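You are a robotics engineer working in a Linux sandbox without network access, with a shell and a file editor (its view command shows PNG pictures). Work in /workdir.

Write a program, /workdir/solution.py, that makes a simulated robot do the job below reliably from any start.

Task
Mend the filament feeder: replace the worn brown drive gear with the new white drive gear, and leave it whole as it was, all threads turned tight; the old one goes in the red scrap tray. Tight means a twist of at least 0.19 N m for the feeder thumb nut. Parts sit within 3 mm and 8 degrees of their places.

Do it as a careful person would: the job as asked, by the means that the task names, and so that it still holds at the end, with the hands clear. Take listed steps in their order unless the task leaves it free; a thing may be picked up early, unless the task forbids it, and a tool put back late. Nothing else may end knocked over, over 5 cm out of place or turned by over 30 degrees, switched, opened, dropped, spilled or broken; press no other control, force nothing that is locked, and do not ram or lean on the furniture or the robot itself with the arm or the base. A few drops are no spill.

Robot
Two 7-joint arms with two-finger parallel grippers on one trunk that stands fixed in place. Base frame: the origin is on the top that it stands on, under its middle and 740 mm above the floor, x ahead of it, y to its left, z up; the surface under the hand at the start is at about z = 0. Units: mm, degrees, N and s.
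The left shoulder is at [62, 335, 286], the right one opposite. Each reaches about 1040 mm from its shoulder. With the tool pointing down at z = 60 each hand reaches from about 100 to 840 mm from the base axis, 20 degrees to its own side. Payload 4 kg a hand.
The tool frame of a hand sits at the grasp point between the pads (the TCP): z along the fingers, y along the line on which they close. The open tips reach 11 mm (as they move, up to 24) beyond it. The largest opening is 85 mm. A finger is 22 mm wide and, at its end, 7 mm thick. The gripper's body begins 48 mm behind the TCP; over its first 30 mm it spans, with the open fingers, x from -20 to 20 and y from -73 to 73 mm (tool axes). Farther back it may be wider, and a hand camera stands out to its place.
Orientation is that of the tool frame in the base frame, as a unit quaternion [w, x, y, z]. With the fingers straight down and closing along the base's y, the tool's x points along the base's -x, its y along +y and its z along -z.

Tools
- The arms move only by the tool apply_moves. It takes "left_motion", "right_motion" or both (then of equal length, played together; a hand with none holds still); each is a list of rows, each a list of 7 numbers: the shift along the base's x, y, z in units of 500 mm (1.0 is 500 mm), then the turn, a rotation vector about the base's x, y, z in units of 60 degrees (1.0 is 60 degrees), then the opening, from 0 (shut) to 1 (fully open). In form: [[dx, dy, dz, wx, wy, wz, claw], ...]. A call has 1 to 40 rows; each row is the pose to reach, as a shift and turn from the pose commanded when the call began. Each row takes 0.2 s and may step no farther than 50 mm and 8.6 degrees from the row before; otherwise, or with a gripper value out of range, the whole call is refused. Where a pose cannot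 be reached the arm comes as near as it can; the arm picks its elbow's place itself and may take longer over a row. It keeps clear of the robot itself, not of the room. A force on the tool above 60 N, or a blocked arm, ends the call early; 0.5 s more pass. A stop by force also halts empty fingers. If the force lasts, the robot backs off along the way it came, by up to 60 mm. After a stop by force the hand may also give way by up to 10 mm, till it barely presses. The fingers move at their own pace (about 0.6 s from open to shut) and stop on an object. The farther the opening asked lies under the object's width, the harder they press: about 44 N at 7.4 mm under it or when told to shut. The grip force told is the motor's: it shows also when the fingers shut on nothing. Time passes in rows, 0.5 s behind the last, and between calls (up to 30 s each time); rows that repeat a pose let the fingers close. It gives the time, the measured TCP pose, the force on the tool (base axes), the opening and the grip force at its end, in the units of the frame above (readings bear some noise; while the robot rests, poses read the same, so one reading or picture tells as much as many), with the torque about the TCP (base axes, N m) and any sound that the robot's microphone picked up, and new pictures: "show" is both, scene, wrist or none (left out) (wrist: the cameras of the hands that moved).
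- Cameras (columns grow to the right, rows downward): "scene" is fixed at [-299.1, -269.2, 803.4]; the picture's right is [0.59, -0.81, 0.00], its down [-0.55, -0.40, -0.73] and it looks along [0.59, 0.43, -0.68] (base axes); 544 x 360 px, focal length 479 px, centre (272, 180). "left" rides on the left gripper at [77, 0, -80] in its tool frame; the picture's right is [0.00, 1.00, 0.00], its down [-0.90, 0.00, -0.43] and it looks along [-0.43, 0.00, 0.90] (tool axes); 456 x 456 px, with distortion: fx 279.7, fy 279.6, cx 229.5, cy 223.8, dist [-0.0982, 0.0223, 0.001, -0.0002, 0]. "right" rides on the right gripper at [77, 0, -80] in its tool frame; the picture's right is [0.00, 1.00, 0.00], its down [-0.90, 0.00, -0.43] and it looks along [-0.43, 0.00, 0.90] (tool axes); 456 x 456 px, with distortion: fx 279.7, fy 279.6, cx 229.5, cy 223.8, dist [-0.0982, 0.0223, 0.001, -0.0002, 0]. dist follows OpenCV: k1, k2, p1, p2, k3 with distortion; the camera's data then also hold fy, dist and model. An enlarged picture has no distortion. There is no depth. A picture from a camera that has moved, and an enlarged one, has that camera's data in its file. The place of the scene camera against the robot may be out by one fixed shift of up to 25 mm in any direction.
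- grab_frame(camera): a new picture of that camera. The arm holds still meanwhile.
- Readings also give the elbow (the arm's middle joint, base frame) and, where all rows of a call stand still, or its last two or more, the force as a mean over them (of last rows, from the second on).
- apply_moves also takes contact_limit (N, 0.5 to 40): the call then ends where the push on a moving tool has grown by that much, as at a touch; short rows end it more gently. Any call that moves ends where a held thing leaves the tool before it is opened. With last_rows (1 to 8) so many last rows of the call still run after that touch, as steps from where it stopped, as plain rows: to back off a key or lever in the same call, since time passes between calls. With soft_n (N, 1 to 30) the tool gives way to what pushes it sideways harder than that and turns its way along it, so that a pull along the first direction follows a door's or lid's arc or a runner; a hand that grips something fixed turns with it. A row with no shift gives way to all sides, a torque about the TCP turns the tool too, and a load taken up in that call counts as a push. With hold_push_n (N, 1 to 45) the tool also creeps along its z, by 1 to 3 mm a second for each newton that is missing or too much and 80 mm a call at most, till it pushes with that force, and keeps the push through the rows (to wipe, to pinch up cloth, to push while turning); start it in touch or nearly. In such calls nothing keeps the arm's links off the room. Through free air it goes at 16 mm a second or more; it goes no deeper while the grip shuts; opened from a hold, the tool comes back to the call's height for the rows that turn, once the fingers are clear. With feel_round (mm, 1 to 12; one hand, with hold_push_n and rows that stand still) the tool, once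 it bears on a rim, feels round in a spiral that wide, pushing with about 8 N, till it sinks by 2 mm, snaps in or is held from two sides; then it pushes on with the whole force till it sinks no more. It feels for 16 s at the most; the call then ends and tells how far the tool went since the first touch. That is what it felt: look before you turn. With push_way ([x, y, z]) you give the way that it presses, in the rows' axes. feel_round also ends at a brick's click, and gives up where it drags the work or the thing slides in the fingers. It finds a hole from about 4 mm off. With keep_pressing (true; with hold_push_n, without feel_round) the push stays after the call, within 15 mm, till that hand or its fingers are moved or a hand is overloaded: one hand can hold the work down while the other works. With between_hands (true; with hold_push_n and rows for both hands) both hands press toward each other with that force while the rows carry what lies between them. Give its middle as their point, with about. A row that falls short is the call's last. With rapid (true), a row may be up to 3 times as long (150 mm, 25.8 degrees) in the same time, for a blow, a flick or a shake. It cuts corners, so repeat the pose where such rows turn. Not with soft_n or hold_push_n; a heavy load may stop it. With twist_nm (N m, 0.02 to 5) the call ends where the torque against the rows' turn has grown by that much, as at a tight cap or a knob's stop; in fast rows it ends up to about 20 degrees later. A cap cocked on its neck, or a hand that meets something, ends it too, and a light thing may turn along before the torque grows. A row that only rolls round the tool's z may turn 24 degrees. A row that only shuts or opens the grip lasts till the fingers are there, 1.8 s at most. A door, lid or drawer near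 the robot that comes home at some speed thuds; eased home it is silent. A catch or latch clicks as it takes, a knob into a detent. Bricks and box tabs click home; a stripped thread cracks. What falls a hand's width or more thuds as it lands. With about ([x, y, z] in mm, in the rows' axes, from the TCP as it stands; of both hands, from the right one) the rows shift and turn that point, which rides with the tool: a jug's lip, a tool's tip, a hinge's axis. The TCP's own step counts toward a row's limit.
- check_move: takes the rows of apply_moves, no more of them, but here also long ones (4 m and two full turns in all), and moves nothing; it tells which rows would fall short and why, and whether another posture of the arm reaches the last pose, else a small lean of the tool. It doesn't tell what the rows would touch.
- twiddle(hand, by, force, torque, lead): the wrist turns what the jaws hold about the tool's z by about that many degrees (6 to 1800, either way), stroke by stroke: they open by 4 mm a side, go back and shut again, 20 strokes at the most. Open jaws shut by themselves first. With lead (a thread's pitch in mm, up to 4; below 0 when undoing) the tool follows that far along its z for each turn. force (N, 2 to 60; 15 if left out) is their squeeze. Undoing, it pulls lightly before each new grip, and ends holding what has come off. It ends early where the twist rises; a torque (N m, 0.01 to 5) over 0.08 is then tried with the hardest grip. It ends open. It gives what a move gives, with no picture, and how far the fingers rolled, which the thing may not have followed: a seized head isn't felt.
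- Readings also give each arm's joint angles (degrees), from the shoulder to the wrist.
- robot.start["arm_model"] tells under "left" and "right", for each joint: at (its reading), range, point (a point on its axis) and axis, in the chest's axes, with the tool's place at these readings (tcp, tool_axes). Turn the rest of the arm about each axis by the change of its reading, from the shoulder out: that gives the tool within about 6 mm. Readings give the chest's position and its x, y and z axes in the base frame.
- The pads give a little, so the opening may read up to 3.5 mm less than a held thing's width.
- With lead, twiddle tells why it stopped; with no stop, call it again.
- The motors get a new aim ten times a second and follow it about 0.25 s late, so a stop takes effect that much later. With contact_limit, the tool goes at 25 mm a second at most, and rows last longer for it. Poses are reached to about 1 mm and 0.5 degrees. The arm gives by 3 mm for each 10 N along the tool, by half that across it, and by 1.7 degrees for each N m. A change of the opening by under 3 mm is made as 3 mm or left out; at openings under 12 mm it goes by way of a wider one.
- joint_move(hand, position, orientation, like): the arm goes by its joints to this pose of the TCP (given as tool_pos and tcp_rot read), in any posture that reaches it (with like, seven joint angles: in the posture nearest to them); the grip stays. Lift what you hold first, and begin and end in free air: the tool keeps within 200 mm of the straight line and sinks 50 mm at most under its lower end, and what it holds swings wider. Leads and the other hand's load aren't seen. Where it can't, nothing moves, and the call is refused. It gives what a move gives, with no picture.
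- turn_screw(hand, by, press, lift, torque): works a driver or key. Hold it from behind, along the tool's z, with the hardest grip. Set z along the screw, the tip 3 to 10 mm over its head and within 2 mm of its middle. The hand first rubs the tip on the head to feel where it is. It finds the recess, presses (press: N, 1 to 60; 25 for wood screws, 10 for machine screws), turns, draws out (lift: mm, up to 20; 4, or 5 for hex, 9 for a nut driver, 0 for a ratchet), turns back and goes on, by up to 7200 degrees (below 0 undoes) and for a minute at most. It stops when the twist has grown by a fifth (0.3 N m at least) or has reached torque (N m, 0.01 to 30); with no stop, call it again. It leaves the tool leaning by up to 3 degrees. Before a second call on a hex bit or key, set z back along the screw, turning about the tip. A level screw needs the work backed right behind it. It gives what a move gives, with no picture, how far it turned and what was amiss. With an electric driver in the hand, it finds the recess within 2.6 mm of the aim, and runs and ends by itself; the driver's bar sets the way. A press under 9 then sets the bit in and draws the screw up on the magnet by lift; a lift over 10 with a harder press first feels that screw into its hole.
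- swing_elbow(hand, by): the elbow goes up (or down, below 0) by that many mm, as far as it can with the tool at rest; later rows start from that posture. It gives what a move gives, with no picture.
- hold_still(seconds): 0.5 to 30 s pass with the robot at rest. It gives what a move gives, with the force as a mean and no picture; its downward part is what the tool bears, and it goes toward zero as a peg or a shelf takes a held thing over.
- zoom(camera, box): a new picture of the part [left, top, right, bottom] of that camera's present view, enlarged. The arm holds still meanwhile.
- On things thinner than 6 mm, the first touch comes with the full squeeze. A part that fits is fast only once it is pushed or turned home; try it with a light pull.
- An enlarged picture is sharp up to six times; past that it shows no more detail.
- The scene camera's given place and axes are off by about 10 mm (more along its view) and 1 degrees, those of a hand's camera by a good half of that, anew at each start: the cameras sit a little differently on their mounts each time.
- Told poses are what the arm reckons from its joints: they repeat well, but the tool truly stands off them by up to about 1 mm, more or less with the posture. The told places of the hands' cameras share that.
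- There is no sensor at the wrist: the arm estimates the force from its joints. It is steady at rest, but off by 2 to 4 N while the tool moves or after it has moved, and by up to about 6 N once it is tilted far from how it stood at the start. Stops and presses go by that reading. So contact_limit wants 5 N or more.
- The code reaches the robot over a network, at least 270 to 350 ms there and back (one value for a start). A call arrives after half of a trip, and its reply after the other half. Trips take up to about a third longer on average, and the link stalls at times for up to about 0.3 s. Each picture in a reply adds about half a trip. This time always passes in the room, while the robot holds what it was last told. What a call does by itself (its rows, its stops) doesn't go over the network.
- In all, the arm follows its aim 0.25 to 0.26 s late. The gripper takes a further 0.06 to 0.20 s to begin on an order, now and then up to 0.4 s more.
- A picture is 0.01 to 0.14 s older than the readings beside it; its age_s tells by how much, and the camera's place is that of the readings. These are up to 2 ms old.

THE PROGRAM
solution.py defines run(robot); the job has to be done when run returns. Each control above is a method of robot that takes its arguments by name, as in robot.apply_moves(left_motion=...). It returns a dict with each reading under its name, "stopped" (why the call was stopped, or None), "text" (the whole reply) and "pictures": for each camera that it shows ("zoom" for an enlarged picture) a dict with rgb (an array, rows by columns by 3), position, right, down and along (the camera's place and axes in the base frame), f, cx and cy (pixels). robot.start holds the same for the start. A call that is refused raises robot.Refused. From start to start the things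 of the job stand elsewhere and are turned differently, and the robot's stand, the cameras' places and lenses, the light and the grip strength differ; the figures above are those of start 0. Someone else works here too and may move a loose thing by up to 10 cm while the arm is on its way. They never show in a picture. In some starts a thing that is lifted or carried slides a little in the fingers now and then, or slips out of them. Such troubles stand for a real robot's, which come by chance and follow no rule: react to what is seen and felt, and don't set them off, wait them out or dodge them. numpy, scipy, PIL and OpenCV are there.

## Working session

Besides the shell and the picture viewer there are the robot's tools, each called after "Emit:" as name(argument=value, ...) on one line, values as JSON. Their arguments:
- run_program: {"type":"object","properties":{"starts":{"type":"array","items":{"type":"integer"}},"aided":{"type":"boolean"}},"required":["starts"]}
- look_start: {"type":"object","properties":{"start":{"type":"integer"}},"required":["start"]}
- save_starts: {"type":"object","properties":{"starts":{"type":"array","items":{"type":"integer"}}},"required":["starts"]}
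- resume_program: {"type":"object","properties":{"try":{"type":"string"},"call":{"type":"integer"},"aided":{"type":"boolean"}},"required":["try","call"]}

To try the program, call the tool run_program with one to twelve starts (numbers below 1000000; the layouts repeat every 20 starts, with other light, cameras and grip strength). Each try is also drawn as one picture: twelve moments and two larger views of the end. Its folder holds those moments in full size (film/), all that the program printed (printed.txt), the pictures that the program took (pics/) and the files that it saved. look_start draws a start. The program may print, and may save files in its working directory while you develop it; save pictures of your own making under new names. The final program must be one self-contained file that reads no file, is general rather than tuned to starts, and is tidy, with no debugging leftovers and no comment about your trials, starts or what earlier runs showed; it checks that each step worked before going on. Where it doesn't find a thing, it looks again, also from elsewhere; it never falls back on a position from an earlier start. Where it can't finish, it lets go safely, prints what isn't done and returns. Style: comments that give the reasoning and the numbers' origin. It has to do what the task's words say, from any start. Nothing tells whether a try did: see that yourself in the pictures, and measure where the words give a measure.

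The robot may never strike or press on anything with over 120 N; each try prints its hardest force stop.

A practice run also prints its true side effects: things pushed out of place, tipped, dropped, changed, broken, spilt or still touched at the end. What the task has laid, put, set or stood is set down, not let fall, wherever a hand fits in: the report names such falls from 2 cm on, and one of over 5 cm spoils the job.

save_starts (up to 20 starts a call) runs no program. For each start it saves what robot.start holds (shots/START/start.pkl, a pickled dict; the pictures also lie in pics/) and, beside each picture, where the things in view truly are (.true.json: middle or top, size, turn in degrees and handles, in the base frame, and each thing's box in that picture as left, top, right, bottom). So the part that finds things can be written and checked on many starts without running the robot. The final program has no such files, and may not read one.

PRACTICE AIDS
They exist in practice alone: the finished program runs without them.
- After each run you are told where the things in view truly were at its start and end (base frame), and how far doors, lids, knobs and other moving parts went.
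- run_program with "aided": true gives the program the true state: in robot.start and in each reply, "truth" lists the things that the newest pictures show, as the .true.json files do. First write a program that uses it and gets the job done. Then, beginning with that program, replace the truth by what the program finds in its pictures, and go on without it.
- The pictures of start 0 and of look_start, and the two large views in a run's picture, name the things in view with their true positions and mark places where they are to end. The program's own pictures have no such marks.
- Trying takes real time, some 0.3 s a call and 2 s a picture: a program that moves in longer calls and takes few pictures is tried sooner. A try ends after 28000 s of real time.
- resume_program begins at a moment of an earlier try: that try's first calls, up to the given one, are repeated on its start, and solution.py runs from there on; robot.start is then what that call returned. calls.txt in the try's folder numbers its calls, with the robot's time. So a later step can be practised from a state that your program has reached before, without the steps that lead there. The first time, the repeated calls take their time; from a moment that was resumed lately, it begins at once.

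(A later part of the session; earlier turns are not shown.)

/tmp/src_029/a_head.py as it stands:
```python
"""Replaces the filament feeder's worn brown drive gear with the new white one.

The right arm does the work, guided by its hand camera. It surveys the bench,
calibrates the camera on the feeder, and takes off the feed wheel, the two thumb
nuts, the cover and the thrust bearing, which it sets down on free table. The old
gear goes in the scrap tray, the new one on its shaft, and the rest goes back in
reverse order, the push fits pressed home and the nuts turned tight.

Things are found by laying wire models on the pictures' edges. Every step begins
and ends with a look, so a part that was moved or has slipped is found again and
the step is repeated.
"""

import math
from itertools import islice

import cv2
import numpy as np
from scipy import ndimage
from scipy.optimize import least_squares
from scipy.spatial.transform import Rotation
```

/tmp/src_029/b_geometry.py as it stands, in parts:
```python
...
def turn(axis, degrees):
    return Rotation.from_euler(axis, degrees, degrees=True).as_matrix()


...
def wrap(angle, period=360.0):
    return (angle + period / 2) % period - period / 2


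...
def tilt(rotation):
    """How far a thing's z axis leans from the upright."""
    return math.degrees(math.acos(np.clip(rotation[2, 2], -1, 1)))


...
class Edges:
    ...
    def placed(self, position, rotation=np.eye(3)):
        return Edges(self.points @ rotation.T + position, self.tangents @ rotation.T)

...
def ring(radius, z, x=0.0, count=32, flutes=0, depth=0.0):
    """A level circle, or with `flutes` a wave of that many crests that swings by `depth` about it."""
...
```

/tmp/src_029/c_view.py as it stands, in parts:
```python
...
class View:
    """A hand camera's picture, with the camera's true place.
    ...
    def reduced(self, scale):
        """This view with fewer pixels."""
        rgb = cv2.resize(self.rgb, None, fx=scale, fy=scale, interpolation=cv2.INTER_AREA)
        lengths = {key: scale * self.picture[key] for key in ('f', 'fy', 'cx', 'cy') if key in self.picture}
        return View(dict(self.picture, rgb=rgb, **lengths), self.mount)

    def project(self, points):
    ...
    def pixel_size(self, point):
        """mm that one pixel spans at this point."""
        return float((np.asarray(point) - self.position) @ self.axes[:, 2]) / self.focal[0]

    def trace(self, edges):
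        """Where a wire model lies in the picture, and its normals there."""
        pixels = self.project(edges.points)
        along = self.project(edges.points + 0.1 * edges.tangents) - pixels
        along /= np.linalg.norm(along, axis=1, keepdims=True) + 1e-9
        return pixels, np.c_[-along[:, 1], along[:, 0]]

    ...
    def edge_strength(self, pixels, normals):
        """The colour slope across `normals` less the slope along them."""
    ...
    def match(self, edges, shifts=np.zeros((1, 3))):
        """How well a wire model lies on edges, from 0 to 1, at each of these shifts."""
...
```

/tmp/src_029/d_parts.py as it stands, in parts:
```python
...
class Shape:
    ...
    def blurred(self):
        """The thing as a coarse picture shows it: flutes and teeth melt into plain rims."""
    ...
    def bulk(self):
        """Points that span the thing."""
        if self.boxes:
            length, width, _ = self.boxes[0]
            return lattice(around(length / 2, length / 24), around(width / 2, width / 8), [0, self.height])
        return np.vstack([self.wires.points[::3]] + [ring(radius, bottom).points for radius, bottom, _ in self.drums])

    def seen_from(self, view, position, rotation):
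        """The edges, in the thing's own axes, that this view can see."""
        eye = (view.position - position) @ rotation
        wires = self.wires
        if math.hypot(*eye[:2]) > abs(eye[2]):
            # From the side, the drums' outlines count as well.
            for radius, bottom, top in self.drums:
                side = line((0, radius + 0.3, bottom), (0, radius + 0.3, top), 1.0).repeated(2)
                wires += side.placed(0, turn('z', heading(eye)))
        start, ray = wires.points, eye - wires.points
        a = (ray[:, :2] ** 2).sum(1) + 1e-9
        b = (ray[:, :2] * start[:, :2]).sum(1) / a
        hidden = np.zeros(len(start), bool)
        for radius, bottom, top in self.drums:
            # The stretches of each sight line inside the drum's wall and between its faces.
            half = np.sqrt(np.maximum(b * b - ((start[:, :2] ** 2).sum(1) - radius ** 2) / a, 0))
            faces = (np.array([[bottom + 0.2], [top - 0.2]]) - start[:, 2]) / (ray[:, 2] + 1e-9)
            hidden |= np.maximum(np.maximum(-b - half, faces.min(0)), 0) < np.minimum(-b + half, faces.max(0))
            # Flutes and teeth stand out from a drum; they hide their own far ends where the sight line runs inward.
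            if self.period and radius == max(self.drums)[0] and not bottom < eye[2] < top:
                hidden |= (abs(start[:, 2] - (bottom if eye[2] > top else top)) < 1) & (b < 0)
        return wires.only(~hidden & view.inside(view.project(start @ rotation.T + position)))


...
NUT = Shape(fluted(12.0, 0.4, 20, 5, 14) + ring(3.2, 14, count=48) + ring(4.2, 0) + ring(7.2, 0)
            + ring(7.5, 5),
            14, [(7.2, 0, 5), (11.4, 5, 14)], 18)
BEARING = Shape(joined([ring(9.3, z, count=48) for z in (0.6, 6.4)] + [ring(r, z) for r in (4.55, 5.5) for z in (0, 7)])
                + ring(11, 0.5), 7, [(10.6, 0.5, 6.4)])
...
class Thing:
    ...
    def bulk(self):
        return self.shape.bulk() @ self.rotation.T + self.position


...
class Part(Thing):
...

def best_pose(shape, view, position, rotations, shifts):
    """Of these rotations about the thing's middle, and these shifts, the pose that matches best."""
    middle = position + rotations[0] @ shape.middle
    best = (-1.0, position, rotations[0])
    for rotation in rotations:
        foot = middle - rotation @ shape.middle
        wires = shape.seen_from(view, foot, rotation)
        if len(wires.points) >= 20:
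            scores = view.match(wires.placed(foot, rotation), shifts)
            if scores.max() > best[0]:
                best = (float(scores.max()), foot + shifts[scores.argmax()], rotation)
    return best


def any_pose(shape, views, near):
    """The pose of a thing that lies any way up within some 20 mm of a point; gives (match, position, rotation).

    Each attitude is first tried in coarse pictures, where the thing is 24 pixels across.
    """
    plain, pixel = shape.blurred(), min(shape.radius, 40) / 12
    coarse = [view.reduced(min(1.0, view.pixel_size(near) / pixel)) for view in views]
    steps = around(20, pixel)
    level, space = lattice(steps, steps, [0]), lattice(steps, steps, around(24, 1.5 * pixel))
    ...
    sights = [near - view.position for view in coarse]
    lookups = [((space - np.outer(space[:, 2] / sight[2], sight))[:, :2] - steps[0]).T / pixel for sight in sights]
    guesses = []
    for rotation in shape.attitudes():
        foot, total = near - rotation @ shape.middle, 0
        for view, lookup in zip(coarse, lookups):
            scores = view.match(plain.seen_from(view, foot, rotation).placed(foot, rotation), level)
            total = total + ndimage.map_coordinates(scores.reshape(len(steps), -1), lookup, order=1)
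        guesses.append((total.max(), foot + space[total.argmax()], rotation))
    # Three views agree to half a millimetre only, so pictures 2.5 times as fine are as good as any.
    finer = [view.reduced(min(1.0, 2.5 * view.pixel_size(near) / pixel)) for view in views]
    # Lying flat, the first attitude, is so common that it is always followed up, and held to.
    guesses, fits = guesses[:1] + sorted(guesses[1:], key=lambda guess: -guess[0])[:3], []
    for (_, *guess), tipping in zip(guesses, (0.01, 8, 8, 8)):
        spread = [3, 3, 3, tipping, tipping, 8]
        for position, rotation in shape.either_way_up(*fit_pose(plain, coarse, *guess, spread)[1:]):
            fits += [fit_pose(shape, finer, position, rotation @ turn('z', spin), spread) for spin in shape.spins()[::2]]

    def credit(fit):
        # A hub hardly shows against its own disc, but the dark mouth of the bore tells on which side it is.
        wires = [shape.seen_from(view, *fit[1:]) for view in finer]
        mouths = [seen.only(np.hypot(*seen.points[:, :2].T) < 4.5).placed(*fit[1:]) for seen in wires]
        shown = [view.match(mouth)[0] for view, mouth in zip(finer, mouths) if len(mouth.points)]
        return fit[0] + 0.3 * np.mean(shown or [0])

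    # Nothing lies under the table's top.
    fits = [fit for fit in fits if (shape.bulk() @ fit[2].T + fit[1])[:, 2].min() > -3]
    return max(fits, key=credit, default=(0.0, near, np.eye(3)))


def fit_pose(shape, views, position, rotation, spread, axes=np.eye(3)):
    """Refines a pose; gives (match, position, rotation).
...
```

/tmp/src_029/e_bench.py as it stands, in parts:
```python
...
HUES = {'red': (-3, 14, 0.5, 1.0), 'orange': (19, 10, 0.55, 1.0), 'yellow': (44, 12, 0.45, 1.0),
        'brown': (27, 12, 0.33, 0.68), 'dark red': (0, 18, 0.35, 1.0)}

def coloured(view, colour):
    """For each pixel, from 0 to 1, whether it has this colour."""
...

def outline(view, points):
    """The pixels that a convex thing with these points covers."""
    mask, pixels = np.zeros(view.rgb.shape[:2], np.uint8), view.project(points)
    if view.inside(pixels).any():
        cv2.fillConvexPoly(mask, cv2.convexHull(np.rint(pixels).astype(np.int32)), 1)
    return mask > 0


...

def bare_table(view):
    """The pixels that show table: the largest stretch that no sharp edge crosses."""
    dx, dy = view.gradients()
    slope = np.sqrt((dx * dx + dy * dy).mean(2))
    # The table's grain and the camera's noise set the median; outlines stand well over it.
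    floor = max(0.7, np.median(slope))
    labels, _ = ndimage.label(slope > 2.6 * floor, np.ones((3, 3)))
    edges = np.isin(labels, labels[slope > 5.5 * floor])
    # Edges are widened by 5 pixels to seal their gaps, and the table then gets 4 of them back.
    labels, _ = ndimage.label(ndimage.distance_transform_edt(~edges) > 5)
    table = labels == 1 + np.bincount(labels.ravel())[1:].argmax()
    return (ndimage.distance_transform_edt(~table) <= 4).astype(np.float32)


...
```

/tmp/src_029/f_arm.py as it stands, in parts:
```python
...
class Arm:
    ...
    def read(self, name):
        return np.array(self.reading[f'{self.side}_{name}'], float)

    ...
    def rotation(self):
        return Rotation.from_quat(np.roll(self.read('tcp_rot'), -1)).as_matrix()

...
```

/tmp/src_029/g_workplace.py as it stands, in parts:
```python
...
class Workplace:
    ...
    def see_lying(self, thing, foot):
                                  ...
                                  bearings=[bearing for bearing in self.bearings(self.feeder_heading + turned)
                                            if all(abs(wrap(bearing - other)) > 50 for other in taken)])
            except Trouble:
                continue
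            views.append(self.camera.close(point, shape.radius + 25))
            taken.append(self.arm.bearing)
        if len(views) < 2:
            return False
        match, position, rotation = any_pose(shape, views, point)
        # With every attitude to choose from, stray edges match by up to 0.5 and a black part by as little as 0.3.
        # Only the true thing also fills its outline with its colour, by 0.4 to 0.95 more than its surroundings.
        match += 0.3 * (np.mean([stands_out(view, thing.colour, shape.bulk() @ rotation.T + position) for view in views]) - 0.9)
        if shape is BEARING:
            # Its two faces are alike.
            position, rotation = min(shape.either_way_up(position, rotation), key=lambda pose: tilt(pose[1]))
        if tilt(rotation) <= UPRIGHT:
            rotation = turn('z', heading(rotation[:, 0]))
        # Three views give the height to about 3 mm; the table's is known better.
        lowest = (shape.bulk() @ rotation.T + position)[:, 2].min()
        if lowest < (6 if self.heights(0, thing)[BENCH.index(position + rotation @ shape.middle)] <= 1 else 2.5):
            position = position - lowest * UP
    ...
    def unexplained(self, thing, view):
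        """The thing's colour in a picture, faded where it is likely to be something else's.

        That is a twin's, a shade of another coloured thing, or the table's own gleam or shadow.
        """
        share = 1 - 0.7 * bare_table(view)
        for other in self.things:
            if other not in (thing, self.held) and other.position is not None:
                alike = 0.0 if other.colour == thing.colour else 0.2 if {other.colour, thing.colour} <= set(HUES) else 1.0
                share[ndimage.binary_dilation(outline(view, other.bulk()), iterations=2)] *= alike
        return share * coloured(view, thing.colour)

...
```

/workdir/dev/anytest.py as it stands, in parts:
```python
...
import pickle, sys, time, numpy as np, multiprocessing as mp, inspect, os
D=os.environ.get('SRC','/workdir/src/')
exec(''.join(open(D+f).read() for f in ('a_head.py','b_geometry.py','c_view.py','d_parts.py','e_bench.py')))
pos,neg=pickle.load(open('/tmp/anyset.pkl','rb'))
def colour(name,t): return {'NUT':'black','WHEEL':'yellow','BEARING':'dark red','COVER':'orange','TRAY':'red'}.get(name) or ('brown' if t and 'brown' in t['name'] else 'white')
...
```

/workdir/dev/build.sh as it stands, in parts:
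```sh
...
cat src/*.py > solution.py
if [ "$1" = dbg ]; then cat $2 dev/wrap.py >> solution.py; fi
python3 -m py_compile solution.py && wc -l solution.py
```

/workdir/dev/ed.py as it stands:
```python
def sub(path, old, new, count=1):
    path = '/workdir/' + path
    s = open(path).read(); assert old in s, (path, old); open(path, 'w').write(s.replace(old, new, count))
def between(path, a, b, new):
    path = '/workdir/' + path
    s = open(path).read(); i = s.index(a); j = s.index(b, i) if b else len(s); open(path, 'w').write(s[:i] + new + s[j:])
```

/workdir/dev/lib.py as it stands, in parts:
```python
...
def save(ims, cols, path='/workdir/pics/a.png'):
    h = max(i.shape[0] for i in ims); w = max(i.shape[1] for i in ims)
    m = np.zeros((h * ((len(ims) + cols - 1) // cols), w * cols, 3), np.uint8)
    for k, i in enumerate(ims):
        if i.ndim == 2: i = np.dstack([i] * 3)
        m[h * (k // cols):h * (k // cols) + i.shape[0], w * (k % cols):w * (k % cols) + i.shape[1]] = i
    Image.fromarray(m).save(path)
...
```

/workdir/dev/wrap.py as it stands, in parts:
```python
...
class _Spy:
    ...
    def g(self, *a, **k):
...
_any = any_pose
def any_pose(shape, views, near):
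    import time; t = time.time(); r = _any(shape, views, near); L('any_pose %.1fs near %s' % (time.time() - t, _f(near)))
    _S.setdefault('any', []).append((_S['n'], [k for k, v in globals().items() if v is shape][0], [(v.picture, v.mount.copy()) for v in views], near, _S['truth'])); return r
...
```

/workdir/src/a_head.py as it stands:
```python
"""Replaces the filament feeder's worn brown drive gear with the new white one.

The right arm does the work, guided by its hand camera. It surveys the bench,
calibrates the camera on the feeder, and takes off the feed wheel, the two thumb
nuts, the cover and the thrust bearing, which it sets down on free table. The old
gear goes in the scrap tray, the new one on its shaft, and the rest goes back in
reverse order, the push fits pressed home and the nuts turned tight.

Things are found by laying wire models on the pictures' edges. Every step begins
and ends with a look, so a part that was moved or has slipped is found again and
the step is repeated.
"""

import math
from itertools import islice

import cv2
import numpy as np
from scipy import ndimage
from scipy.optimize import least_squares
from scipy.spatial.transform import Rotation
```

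```bash
cd /workdir && python3 - <<'E'
exec(open('/workdir/dev/ed.py').read())
sub('src/d_parts.py', '''    def seen_from(self, view, position, rotation):''', '''    def outline(self, view, position, rotation):
        """The pixels that the thing covers."""
        widest = max(self.drums, default=[0])[0]
        solids = [(ring(radius, bottom, count=24) + ring(radius, top, count=24)).points
                  for radius, bottom, top in [(self.radius if drum[0] == widest else drum[0], *drum[1:]) for drum in self.drums]]
        mask = np.zeros(view.rgb.shape[:2], np.uint8)
        for points in solids or [self.bulk()]:
            pixels = view.project(points @ rotation.T + position)
            if view.inside(pixels).any():
                cv2.fillConvexPoly(mask, cv2.convexHull(np.rint(pixels).astype(np.int32)), 1)
        return mask > 0

    def stands_out(self, colour, views, position, rotation):
        """How much more of this colour shows within the thing's outline than up to 5 mm round it."""
        shares = []
        for view in views:
            inside, mask = self.outline(view, position, rotation), coloured(view, colour)
            distance = ndimage.distance_transform_edt(~inside) * view.pixel_size(position)
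            border = (distance > 0.5) & (distance < 5)
            shares.append(mask[inside].mean() - mask[border].mean() if inside.any() and border.any() else 0.0)
        return float(np.mean(shares))

    def seen_from(self, view, position, rotation):''')
sub('src/d_parts.py','def any_pose(shape, views, near):','def any_pose(shape, colour, views, near):')
sub('src/d_parts.py','''        guesses.append((total.max(), foot + space[total.argmax()], rotation))
''','''        foot = foot + space[total.argmax()]
        # The faces of a dark part hardly show against each other, but its outline does against the table.
        guesses.append((total.max() / len(views) + W1 * shape.stands_out(colour, coarse, foot, rotation), foot, rotation))
''')
sub('src/d_parts.py','''        return fit[0] + 0.3 * np.mean(shown or [0])
''','''        return fit[0] + 0.3 * np.mean(shown or [0]) + W2 * shape.stands_out(colour, finer, *fit[1:])
''')
sub('src/d_parts.py','''    return max(fits, key=credit, default=(0.0, near, np.eye(3)))
''','''    match, position, rotation = max(fits, key=credit, default=(0.0, near, np.eye(3)))
    # With every attitude to choose from, stray edges match by up to 0.5 and a black part by as little as 0.3.
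    # Only the true thing also fills its outline with its colour, by 0.4 to 0.95 more than its surroundings.
    return match + 0.3 * (shape.stands_out(colour, finer, position, rotation) - 0.9), position, rotation
''')
sub('src/d_parts.py','def best_pose(','W1, W2 = 0.7, 0.5\n\n\ndef best_pose(')
between('src/e_bench.py','def outline(view, points):','def bare_table(view):','')
between('src/g_workplace.py','        match, position, rotation = any_pose(','        if shape is BEARING:','        match, position, rotation = any_pose(shape, thing.colour, views, point)\n')
sub('src/g_workplace.py','outline(view, other.bulk())','other.shape.outline(view, other.position, other.rotation)')
sub('dev/wrap.py','def any_pose(shape, views, near):','def any_pose(shape, colour, views, near):')
sub('dev/wrap.py','_any(shape, views, near)','_any(shape, colour, views, near)')
E
cat dev/ed.py; grep -n "bare_table(view):" -B4 src/e_bench.py; grep -n "any_pose" -A3 src/g_workplace.py; OMP_NUM_THREADS=1 OPENBLAS_NUM_THREADS=1 python3 dev/anytest.py > /tmp/any_new.txt; paste <(cut -c1-46 /tmp/any_old.txt) <(cut -d' ' -f4- /tmp/any_new.txt)
```

```text
def sub(path, old, new, count=1):
    path = '/workdir/' + path
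    s = open(path).read(); assert old in s, (path, old); open(path, 'w').write(s.replace(old, new, count))
def between(path, a, b, new):
    path = '/workdir/' + path
    s = open(path).read(); i = s.index(a); j = s.index(b, i) if b else len(s); open(path, 'w').write(s[:i] + new + s[j:])
54-    ramp = (share - 0.95) / 0.3 if colour == 'white' else (0.75 - share) / 0.25
55-    return (np.clip(ramp, 0, 1) * (saturation < 0.35)).astype(np.float32)
56-
57-
58:def bare_table(view):
295:        match, position, rotation = any_pose(shape, thing.colour, views, point)
296-        if shape is BEARING:
297-            # Its two faces are alike.
298-            position, rotation = min(shape.either_way_up(position, rotation), key=lambda pose: tilt(pose[1]))
BEAR 027_start131 c830 m0.64 err 2.1 dt 0 (t18	m0.63 err 2.1 dt 0 (t180 true 180 z 4.0) 3.1s off 4 
BEAR 027_start135 c506 m0.61 err 1.9 dt 0 (t18	m0.60 err 1.9 dt 0 (t180 true 180 z 4.0) 4.7s off 3 
BEAR 027_start135 c708 m0.61 err 1.4 dt 0 (t18	m0.59 err 1.4 dt 0 (t180 true 180 z 4.0) 3.2s off 3 
BEAR 027_start136 c859 m0.53 err 1.3 dt 0 (t0 	m0.52 err 1.3 dt 0 (t0 true 0 z 4.0) 4.7s off 5 
COVE 027_start131 c978 m0.78 err 2.3 dt 2 (t7 	m0.77 err 2.3 dt 2 (t7 true 9 z 9.0) 2.2s off 3 
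GEAR 024_start120 c135 m0.50 err 1.2 dt 0 (t32	m0.48 err 1.2 dt 0 (t32 true 32 z 18.0) 2.7s off 2 
GEAR 024_start121 c102 m0.59 err 0.8 dt 0 (t0 	m0.59 err 0.8 dt 0 (t0 true 0 z 16.0) 2.6s off 0 
GEAR 024_start123 c103 m0.47 err 1.8 dt 2 (t2 	m0.45 err 1.8 dt 2 (t2 true 0 z 16.0) 2.5s off 0 
GEAR 024_start126 c108 m0.37 err 1.0 dt 1 (t31	m0.35 err 1.0 dt 1 (t31 true 32 z 18.0) 2.6s off 4 
GEAR 024_start127 c126 m0.51 err 1.5 dt 0 (t32	m0.48 err 1.5 dt 0 (t32 true 32 z 18.0) 2.6s off 2 
GEAR 024_start127 c161 m0.61 err 0.6 dt 0 (t0 	m0.58 err 0.5 dt 0 (t0 true 0 z 16.0) 2.4s off 1 
GEAR 024_start129 c109 m0.56 err 0.3 dt 0 (t0 	m0.54 err 0.3 dt 0 (t0 true 0 z 16.0) 2.7s off 1 
GEAR 027_start131 c881 m0.51 err 2.1 dt 1 (t17	m0.49 err 2.1 dt 1 (t179 true 180 z 16.0) 1.8s off 4 
GEAR 027_start131 c938 m0.53 err 2.5 dt 180 (t	m0.52 err 2.4 dt 179 (t1 true 180 z 16.0) 2.4s off 4 BAD
GEAR 028_start173 c580 m0.59 err 2.9 dt 0 (t18	m0.57 err 2.9 dt 0 (t180 true 180 z 16.0) 2.5s off 16 
GEAR 028_start173 c628 m0.52 err 2.1 dt 1 (t17	m0.51 err 2.1 dt 1 (t179 true 180 z 16.0) 2.5s off 12 
GEAR 028_start173 c2071 m0.56 err 1.3 dt 1 (t1	m0.54 err 1.3 dt 1 (t179 true 180 z 16.0) 1.7s off 8 
NUT 024_start127 c309 m0.48 err 1.0 dt 0 (t180	m0.48 err 0.8 dt 1 (t179 true 180 z 7.0) 8.1s off 0 
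NUT 024_start127 c416 m0.54 err 0.8 dt 1 (t1 t	m0.54 err 0.8 dt 1 (t1 true 0 z 86.0) 8.0s off 14 
NUT 025_start145 c481 m0.42 err 2.2 dt 6 (t6 t	m0.41 err 2.2 dt 6 (t6 true 0 z 7.0) 8.3s off 2 
NUT 025_start145 c843 m0.54 err 2.7 dt 0 (t0 t	m0.53 err 2.7 dt 0 (t0 true 0 z 7.0) 8.8s off 3 
NUT 025_start165 c532 m0.58 err 1.8 dt 0 (t0 t	m0.58 err 1.8 dt 0 (t0 true 0 z 7.0) 8.4s off 1 
NUT 027_start130 c367 m0.49 err 0.3 dt 0 (t0 t	m0.48 err 0.3 dt 0 (t0 true 0 z 7.0) 8.4s off 1 
NUT 027_start131 c322 m0.50 err 1.6 dt 1 (t38 	m0.50 err 1.6 dt 1 (t38 true 39 z 10.0) 8.1s off 7 
NUT 027_start131 c372 m0.58 err 1.8 dt 0 (t0 t	m0.57 err 1.8 dt 0 (t0 true 0 z 7.0) 8.4s off 1 
NUT 027_start132 c364 m0.57 err 1.8 dt 0 (t180	m0.56 err 1.8 dt 0 (t180 true 180 z 7.0) 7.7s off 2 
NUT 027_start132 c403 m0.61 err 1.5 dt 0 (t0 t	m0.61 err 1.5 dt 0 (t0 true 0 z 7.0) 8.0s off 1 
NUT 027_start133 c371 m0.52 err 0.8 dt 0 (t0 t	m0.51 err 0.8 dt 0 (t0 true 0 z 7.0) 8.1s off 1 
NUT 027_start134 c375 m0.57 err 1.0 dt 0 (t0 t	m0.57 err 1.0 dt 0 (t0 true 0 z 7.0) 8.4s off 2 
NUT 027_start135 c547 m0.35 err 0.8 dt 4 (t4 t	m0.35 err 0.8 dt 4 (t4 true 0 z 41.0) 8.0s off 2 
NUT 027_start136 c386 m0.21 err 3.2 dt 68 (t15	m0.22 err 7.9 dt 83 (t7 true 90 z 13.0) 8.7s off 6 BAD
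NUT 027_start136 c471 m0.19 err 3.2 dt 67 (t15	m0.22 err 8.1 dt 85 (t5 true 90 z 13.0) 8.4s off 6 BAD
NUT 027_start136 c898 m0.34 err 1.1 dt 4 (t160	m0.34 err 1.6 dt 1 (t157 true 156 z 16.0) 8.5s off 10 
NUT 027_start136 c1238 m0.33 err 5.0 dt 132 (t	m0.33 err 5.0 dt 132 (t24 true 156 z 16.0) 8.4s off 11 BAD
NUT 027_start138 c320 m0.58 err 1.0 dt 1 (t1 t	m0.58 err 1.1 dt 0 (t0 true 0 z 7.0) 8.5s off 2 
NUT 027_start138 c652 m0.57 err 1.0 dt 0 (t0 t	m0.57 err 1.0 dt 0 (t0 true 0 z 7.0) 8.2s off 1 
NUT 028_start166 c196 m0.32 err 1.2 dt 0 (t180	m0.32 err 1.2 dt 0 (t180 true 180 z 7.0) 8.3s off 1 
NUT 028_start166 c548 m0.35 err 1.5 dt 10 (t17	m0.34 err 1.5 dt 10 (t170 true 180 z 7.0) 8.5s off 3 
NUT 029_start189 c151 m0.42 err 0.5 dt 0 (t180	m0.41 err 0.5 dt 0 (t180 true 180 z 7.0) 8.6s off 3 
NUT 029_start189 c229 m0.21 err 3.6 dt 90 (t18	m0.49 err 1.2 dt 0 (t90 true 90 z 13.0) 8.3s off 6 
WHEE 024_start127 c230 m0.68 err 1.5 dt 2 (t17	m0.67 err 1.5 dt 2 (t178 true 180 z 10.0) 4.3s off 4 
WHEE 027_start130 c280 m0.60 err 0.9 dt 1 (t17	m0.59 err 0.9 dt 1 (t179 true 180 z 10.0) 4.1s off 2 
WHEE 027_start130 c324 m0.61 err 0.5 dt 0 (t0 	m0.60 err 0.5 dt 0 (t0 true 0 z 10.0) 4.1s off 0 
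WHEE 027_start131 c274 m0.61 err 0.7 dt 0 (t0 	m0.60 err 0.7 dt 0 (t0 true 0 z 10.0) 4.1s off 1 
WHEE 027_start132 c279 m0.68 err 1.1 dt 0 (t18	m0.67 err 1.1 dt 0 (t180 true 180 z 10.0) 3.8s off 0 
WHEE 027_start132 c321 m0.62 err 1.8 dt 0 (t0 	m0.60 err 1.8 dt 0 (t0 true 0 z 10.0) 4.3s off 2 
WHEE 027_start133 c286 m0.64 err 1.3 dt 0 (t18	m0.62 err 1.3 dt 0 (t180 true 180 z 10.0) 3.8s off 3 
WHEE 027_start133 c329 m0.57 err 1.0 dt 2 (t2 	m0.56 err 1.0 dt 2 (t2 true 0 z 10.0) 4.3s off 1 
WHEE 027_start134 c292 m0.67 err 1.1 dt 1 (t17	m0.65 err 1.1 dt 1 (t179 true 180 z 10.0) 4.2s off 2 
WHEE 027_start134 c334 m0.57 err 0.7 dt 0 (t0 	m0.55 err 0.7 dt 0 (t0 true 0 z 10.0) 4.3s off 1 
WHEE 027_start135 c306 m0.52 err 1.5 dt 1 (t17	m0.51 err 1.6 dt 1 (t179 true 180 z 10.0) 4.2s off 1 
WHEE 027_start135 c347 m0.42 err 1.4 dt 0 (t0 	m0.40 err 1.4 dt 0 (t0 true 0 z 10.0) 4.1s off 1 
WHEE 027_start135 c659 m0.51 err 1.2 dt 1 (t1 	m0.49 err 1.4 dt 0 (t0 true 0 z 10.0) 2.9s off 2 
WHEE 027_start136 c301 m0.61 err 1.5 dt 0 (t18	m0.59 err 1.5 dt 0 (t180 true 180 z 10.0) 4.1s off 2 
WHEE 027_start136 c342 m0.57 err 0.8 dt 0 (t0 	m0.55 err 0.9 dt 0 (t0 true 0 z 10.0) 4.1s off 1 
WHEE 027_start138 c691 m0.67 err 0.8 dt 0 (t18	m0.66 err 0.8 dt 0 (t180 true 180 z 10.0) 4.1s off 1 
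WHEE 028_start171 c100 m0.60 err 2.5 dt 1 (t1 	m0.59 err 2.5 dt 1 (t1 true 0 z 10.0) 4.2s off 0 
WHEE 028_start171 c524 m0.68 err 2.8 dt 3 (t17	m0.67 err 2.8 dt 3 (t177 true 180 z 10.0) 3.0s off 1 
```

```bash
cd /workdir && cat > /tmp/dany.py <<'E'
import pickle, sys, numpy as np
from PIL import Image
src=''.join(open('/workdir/src/'+f).read() for f in ('a_head.py','b_geometry.py','c_view.py','d_parts.py','e_bench.py'))
src=src.replace("    # Three views agree to half a millimetre only","    for g in sorted(guesses,key=lambda g:-g[0])[:8]: print('guess %.2f'%g[0], (g[1]+g[2]@shape.middle).round(1), g[2][:,2].round(2), 'so %.2f'%shape.stands_out(colour,coarse,*g[1:]))\n    # Three views agree to half a millimetre only")
src=src.replace("    # Nothing lies under the table's top.","    for f in sorted(fits,key=credit)[-5:]: print('fit %.2f %.2f'%(f[0],credit(f)), (f[1]+f[2]@shape.middle).round(1), f[2][:,2].round(2), 'low %.1f'%(shape.bulk() @ f[2].T + f[1])[:, 2].min(), 'so %.2f'%shape.stands_out(colour,finer,*f[1:]))\n    # Nothing lies under the table's top.")
exec(src)
pos,neg=pickle.load(open('/tmp/anyset.pkl','rb'))
rows=[]
for key in sys.argv[1:]:
    r,c=key.split(':')
    run,n,name,views,near,t=[p for p in pos+neg if p[0].endswith(r) and p[1]==int(c)][0]
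    V=[View(p,m) for p,m in views]; print(key,t)
    col={'NUT':'black','WHEEL':'yellow','BEARING':'dark red','COVER':'orange','TRAY':'red'}.get(name) or ('brown' if t and 'brown' in t['name'] else 'white')
    m,p,R=any_pose(globals()[name],col,V,near)
    row=[]
    for v in V:
        im=v.rgb.copy(); o=globals()[name].outline(v,p,R); im[o^ndimage.binary_erosion(o)]=[255,0,0]; row.append(cv2.resize(im,(330,330)))
    while len(row)<3: row.append(np.zeros((330,330,3),np.uint8))
    rows.append(np.hstack(row))
Image.fromarray(np.vstack(rows)).save('/tmp/v.png')
E
python3 /tmp/dany.py 136:386 136:1238 131:938
```

```text
136:386 {'name': 'feeder thumb nut', 'centre': [238.0, 235.0, 13.0], 'size': [25.0, 25.0, 14.0], 'yaw': -173.0, 'tilt': 90, 'foot_top_z': [-1.0, 26.0]}
guess 1.03 [238. 233.   7.] [0.13 0.22 0.97] so 0.72
guess 1.03 [238. 234.   7.] [0. 0. 1.] so 0.73
guess 1.02 [237. 235.   7.] [ 0.13 -0.22  0.97] so 0.71
guess 1.01 [238.  233.    8.6] [0.   0.5  0.87] so 0.73
guess 1.01 [237.  233.    8.6] [0.25 0.43 0.87] so 0.72
guess 1.01 [239.  235.    3.9] [-0.13 -0.22  0.97] so 0.73
guess 1.01 [237.  235.   10.1] [ 0.25 -0.43  0.87] so 0.71
guess 1.00 [239. 233.   7.] [-0.13  0.22  0.97] so 0.72
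fit 0.23 0.67 [238.2 234.   11.2] [ 0. -0. -1.] low 4.2 so 0.76
fit 0.24 0.67 [237.6 234.6   5.4] [ 0.08 -0.14  0.99] low -2.7 so 0.76
fit 0.25 0.68 [238.4 233.8   6.2] [-0. -0.  1.] low -0.8 so 0.75
fit 0.23 0.68 [238.2 234.3  10.3] [-0.08  0.07 -0.99] low 2.0 so 0.76
fit 0.27 0.70 [238.2 234.9   5.1] [ 0.04 -0.12  0.99] low -2.7 so 0.76
136:1238 {'name': 'feeder thumb nut', 'centre': [121.0, 81.0, 16.0], 'size': [25.0, 25.0, 14.0], 'yaw': 38.0, 'tilt': 156, 'foot_top_z': [3.0, 30.0]}
guess 1.18 [118.1  82.   11.7] [0.5  0.   0.87] so 0.78
guess 1.15 [119.2  81.   10.1] [0.13 0.22 0.97] so 0.75
guess 1.15 [120.2  82.   10.1] [-0.26  0.    0.97] so 0.75
guess 1.14 [119.2  82.   11.7] [0.26 0.   0.97] so 0.75
guess 1.14 [118.1  83.   13.2] [ 0.43 -0.25  0.87] so 0.77
guess 1.14 [121.2  82.   11.7] [-0.5   0.    0.87] so 0.74
guess 1.14 [120.2  81.   10.1] [-0.13  0.22  0.97] so 0.74
guess 1.14 [120.2  82.    8.6] [0. 0. 1.] so 0.72
fit 0.32 0.84 [119.8  81.7  16.7] [-0.42  0.   -0.91] low 5.1 so 0.80
fit 0.33 0.85 [119.8  81.7  16.6] [-0.43  0.01 -0.9 ] low 4.9 so 0.80
fit 0.35 0.85 [118.3  82.   12.3] [0.36 0.01 0.93] low 3.1 so 0.80
fit 0.35 0.86 [117.9  81.7  12.2] [ 0.4  -0.01  0.92] low 3.0 so 0.80
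fit 0.36 0.86 [117.8  81.8  12.2] [ 0.4  -0.02  0.92] low 2.9 so 0.80
131:938 {'name': 'new white drive gear', 'centre': [390.0, 68.0, 16.0], 'size': [64.0, 63.0, 32.0], 'yaw': 27.0, 'tilt': 180, 'foot_top_z': [0.0, 32.0]}
guess 1.13 [390.   69.4  16. ] [0.26 0.   0.97] so 0.54
guess 1.12 [390.   69.4  16. ] [ 0.13 -0.22  0.97] so 0.54
guess 1.11 [390.   69.4  16. ] [-0.26  0.   -0.97] so 0.54
guess 1.11 [390.   66.8  16. ] [0.13 0.22 0.97] so 0.53
guess 1.11 [390.   69.4  16. ] [0. 0. 1.] so 0.52
guess 1.11 [390.   69.4  16. ] [-0.13  0.22 -0.97] so 0.54
guess 1.10 [390.   69.4  23.9] [ 0.  0. -1.] so 0.51
guess 1.09 [390.   69.4  16. ] [-0.13 -0.22  0.97] so 0.54
fit 0.61 1.13 [390.   69.   20.9] [-0.01  0.01 -1.  ] low 4.8 so 0.55
fit 0.61 1.13 [390.   69.   20.8] [-0.01  0.   -1.  ] low 4.7 so 0.55
fit 0.62 1.13 [389.9  68.9  18.3] [-0.  0.  1.] low 2.3 so 0.55
fit 0.62 1.13 [389.9  68.9  18.3] [-0.  0.  1.] low 2.3 so 0.55
fit 0.62 1.13 [390.   69.   18.2] [-0.02 -0.    1.  ] low 2.0 so 0.55
```

View /tmp/v.png

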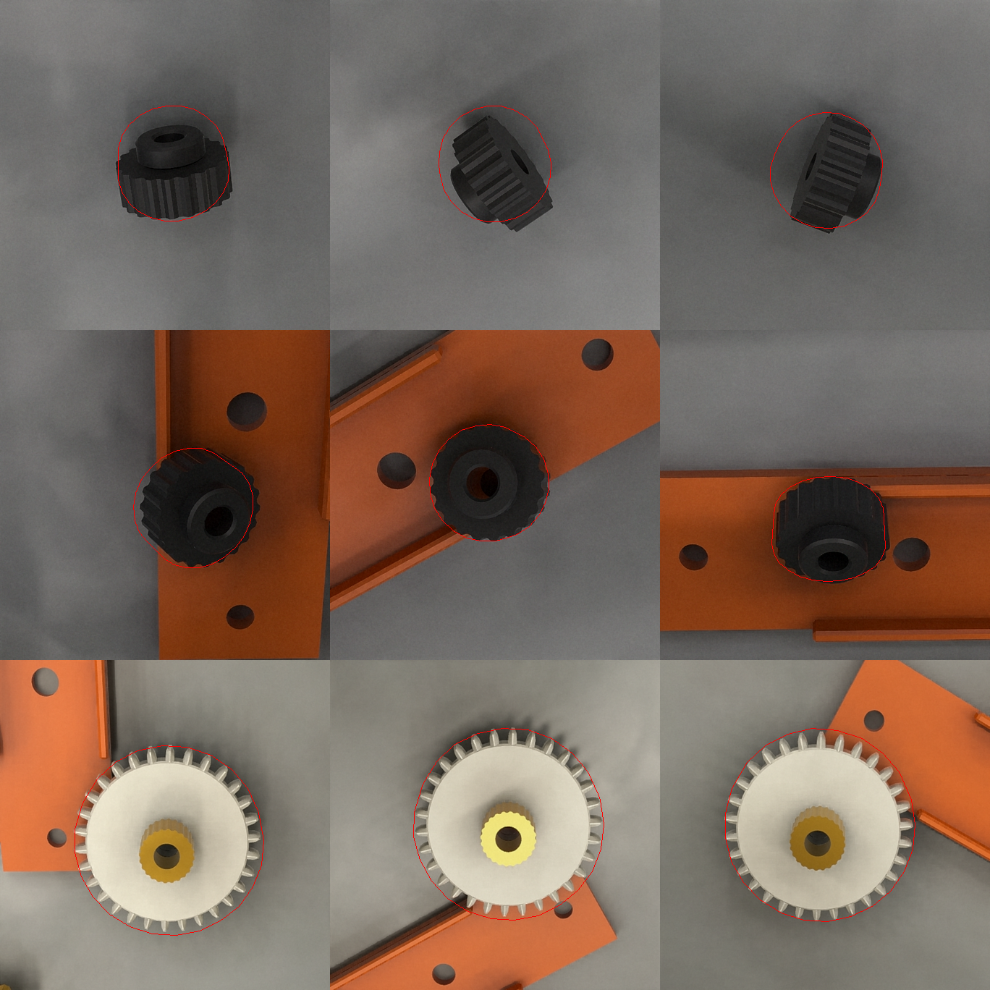

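```bash
cd /workdir && sed -i 's/for g in sorted(guesses,key=lambda g:-g\[0\])\[:8\]/for g in sorted(guesses,key=lambda g:-g[0])[:3]+sorted([g for g in guesses if abs(g[2][2,2])<0.3],key=lambda g:-g[0])[:5]/' /tmp/dany.py && python3 /tmp/dany.py 136:386 136:471 189:229 | grep -v ^fit; cat > /tmp/m.py <<'E'
import pickle, sys, numpy as np
from PIL import Image
exec(''.join(open('/workdir/src/'+f).read() for f in ('a_head.py','b_geometry.py','c_view.py','d_parts.py','e_bench.py')))
pos,neg=pickle.load(open('/tmp/anyset.pkl','rb'))
run,n,name,views,near,t=[p for p in pos if p[0].endswith('136') and p[1]==386][0]
V=[View(p,m) for p,m in views]
best=max(((NUT.stands_out('black',V,np.array([238,235,13.])-R@NUT.middle,R),y,R) for y in range(0,360,15) for R in [turn('z',y)@turn('y',90)]),key=lambda a:a[0]); print(best[:2])
R=best[2]; p=np.array([238,235,13.])-R@NUT.middle
pixel=NUT.radius/12
C=[v.reduced(v.pixel_size(near)/pixel) for v in V]
plain=NUT.blurred()
m,p2,R2=fit_pose(plain,C,p,R,[3,3,3,8,8,8]); print(m,p2+R2@NUT.middle,R2[:,2], [c.match(plain.seen_from(c,p2,R2).placed(p2,R2)) for c in C])
rows=[]
for v,c in zip(V,C):
    im=v.rgb.copy(); w=plain.seen_from(c,p2,R2).placed(p2,R2); px,nm=c.trace(w); s=c.edge_strength(px,nm); s=s/(s+4)
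    for q,k in zip(v.project(w.points),s): cv2.circle(im,tuple(int(round(x)) for x in q),2,(int(255*(1-k)),int(255*k),0),-1)
    rows.append(np.vstack([im,np.dstack([255*coloured(v,'black')]*3).astype(np.uint8)]))
Image.fromarray(np.hstack(rows)).save('/tmp/v.png')
E
python3 /tmp/m.py
```

```text
136:386 {'name': 'feeder thumb nut', 'centre': [238.0, 235.0, 13.0], 'size': [25.0, 25.0, 14.0], 'yaw': -173.0, 'tilt': 90, 'foot_top_z': [-1.0, 26.0]}
guess 1.03 [238. 233.   7.] [0.13 0.22 0.97] so 0.72
guess 1.03 [238. 234.   7.] [0. 0. 1.] so 0.73
guess 1.02 [237. 235.   7.] [ 0.13 -0.22  0.97] so 0.71
guess 0.94 [237.  236.1  11.7] [-0. -1.  0.] so 0.76
guess 0.93 [238.  236.1  13.2] [ 0.26 -0.97  0.  ] so 0.72
guess 0.91 [238.  236.1  13.2] [ 0.2  -0.95  0.26] so 0.70
guess 0.87 [238.  233.   11.7] [-0.07  0.96  0.26] so 0.67
guess 0.84 [238.  231.9  13.2] [0. 1. 0.] so 0.69
136:471 {'name': 'feeder thumb nut', 'centre': [238.0, 235.0, 13.0], 'size': [25.0, 25.0, 14.0], 'yaw': -173.0, 'tilt': 90, 'foot_top_z': [-1.0, 26.0]}
guess 1.01 [238.  232.9   8.6] [0.   0.5  0.87] so 0.72
guess 1.00 [238.  233.9   7. ] [0. 0. 1.] so 0.71
guess 1.00 [237.  232.9   7. ] [0.13 0.22 0.97] so 0.69
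guess 0.94 [237.  236.   11.7] [-0. -1.  0.] so 0.75
guess 0.93 [238.  236.   13.2] [ 0.26 -0.97  0.  ] so 0.72
guess 0.89 [238.  236.   13.2] [ 0.2  -0.95  0.26] so 0.69
guess 0.87 [238.  232.9  11.7] [-0.07  0.96  0.26] so 0.66
guess 0.84 [237.  237.   14.8] [ 0.2  -0.95 -0.26] so 0.69
189:229 {'name': 'feeder thumb nut', 'centre': [482.0, -126.0, 13.0], 'size': [25.0, 25.0, 14.0], 'yaw': -177.0, 'tilt': 90, 'foot_top_z': [-4.0, 29.0]}
guess 1.07 [ 483.  -127.    13.2] [0. 1. 0.] so 0.80
guess 1.05 [ 483.  -126.    13.2] [-0.07  0.96  0.26] so 0.75
guess 1.03 [ 485.  -128.1    3.9] [-0.25  0.43  0.87] so 0.66
guess 1.07 [ 483.  -127.    13.2] [0. 1. 0.] so 0.80
guess 1.05 [ 483.  -126.    13.2] [-0.07  0.96  0.26] so 0.75
guess 0.95 [ 483.  -127.    11.7] [-0.26  0.97  0.  ] so 0.75
guess 0.94 [ 483.  -127.    11.7] [-0.07  0.96 -0.26] so 0.73
guess 0.93 [ 483.  -126.    14.8] [0.2  0.95 0.26] so 0.72
(0.745961606502533, 270)
0.5135583059535184 [237.55281564 235.82939038  12.99582362] [ 0.14564384 -0.98932727  0.00440833] [array([0.50881899]), array([0.51550523]), array([0.41713126])]
```

View /tmp/v.png

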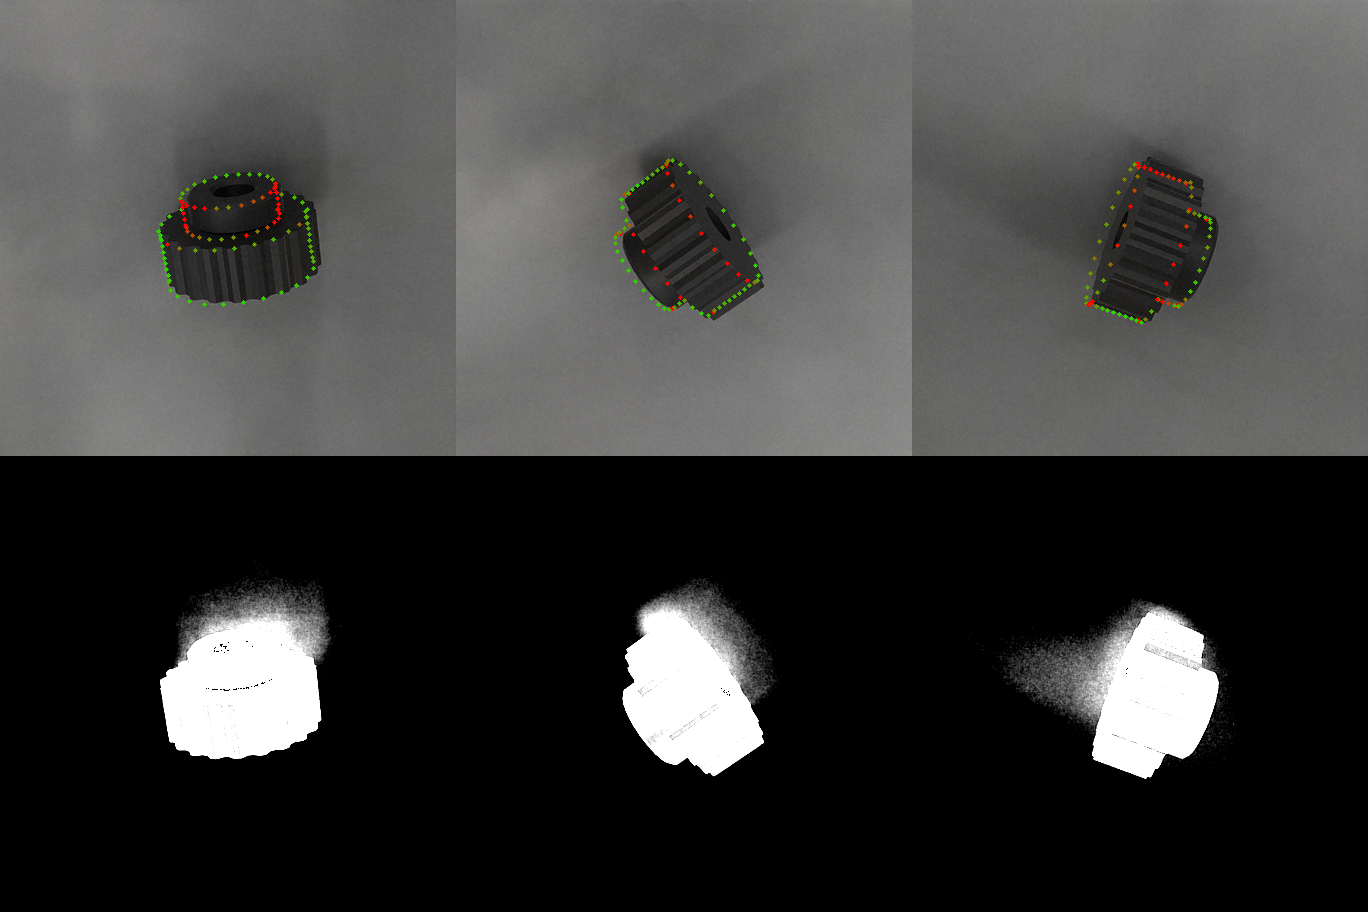

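```bash
cd /workdir && cat > /tmp/m.py <<'E'
import pickle, sys, numpy as np
from PIL import Image
exec(''.join(open('/workdir/src/'+f).read() for f in ('a_head.py','b_geometry.py','c_view.py','d_parts.py','e_bench.py')))
pos,neg=pickle.load(open('/tmp/anyset.pkl','rb'))
rows=[]
for r,c in (('132',364),('189',151),('166',196),('132',403)):
    run,n,name,views,near,t=[p for p in pos if p[0].endswith(r) and p[1]==c][0]
    V=[View(p,m) for p,m in views]
    m,p,R=any_pose(NUT,'black',V,near); v=V[0]
    m,p,R=fit_pose(NUT,[v],p,R,[2,2,0.01,1,1,5])
    im=np.clip(255*(v.rgb/110.)**0.8,0,255).astype(np.uint8); S=4
    q=v.project(p+R@NUT.middle).astype(int); x0,y0=max(0,q[0]-90),max(0,q[1]-90)
    im=cv2.resize(im[y0:y0+180,x0:x0+180],None,fx=2,fy=2,interpolation=cv2.INTER_CUBIC); raw=im.copy()
    w=NUT.seen_from(v,p,R).placed(p,R)
    for a in (v.project(w.points)-[x0,y0])*2+0.5: cv2.circle(im,tuple(int(round(x)) for x in a),1,(255,0,0),-1)
    rows.append(np.vstack([raw,im])); print(m,tilt(R))
Image.fromarray(np.hstack(rows)).save('/tmp/v.png')
E
python3 /tmp/m.py
```

```text
0.4930458658082746 179.4690497935993
0.4481568063860623 178.23121988156842
0.18287824910530742 179.8719413983291
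0.5956672015922443 1.0814105278340007
```

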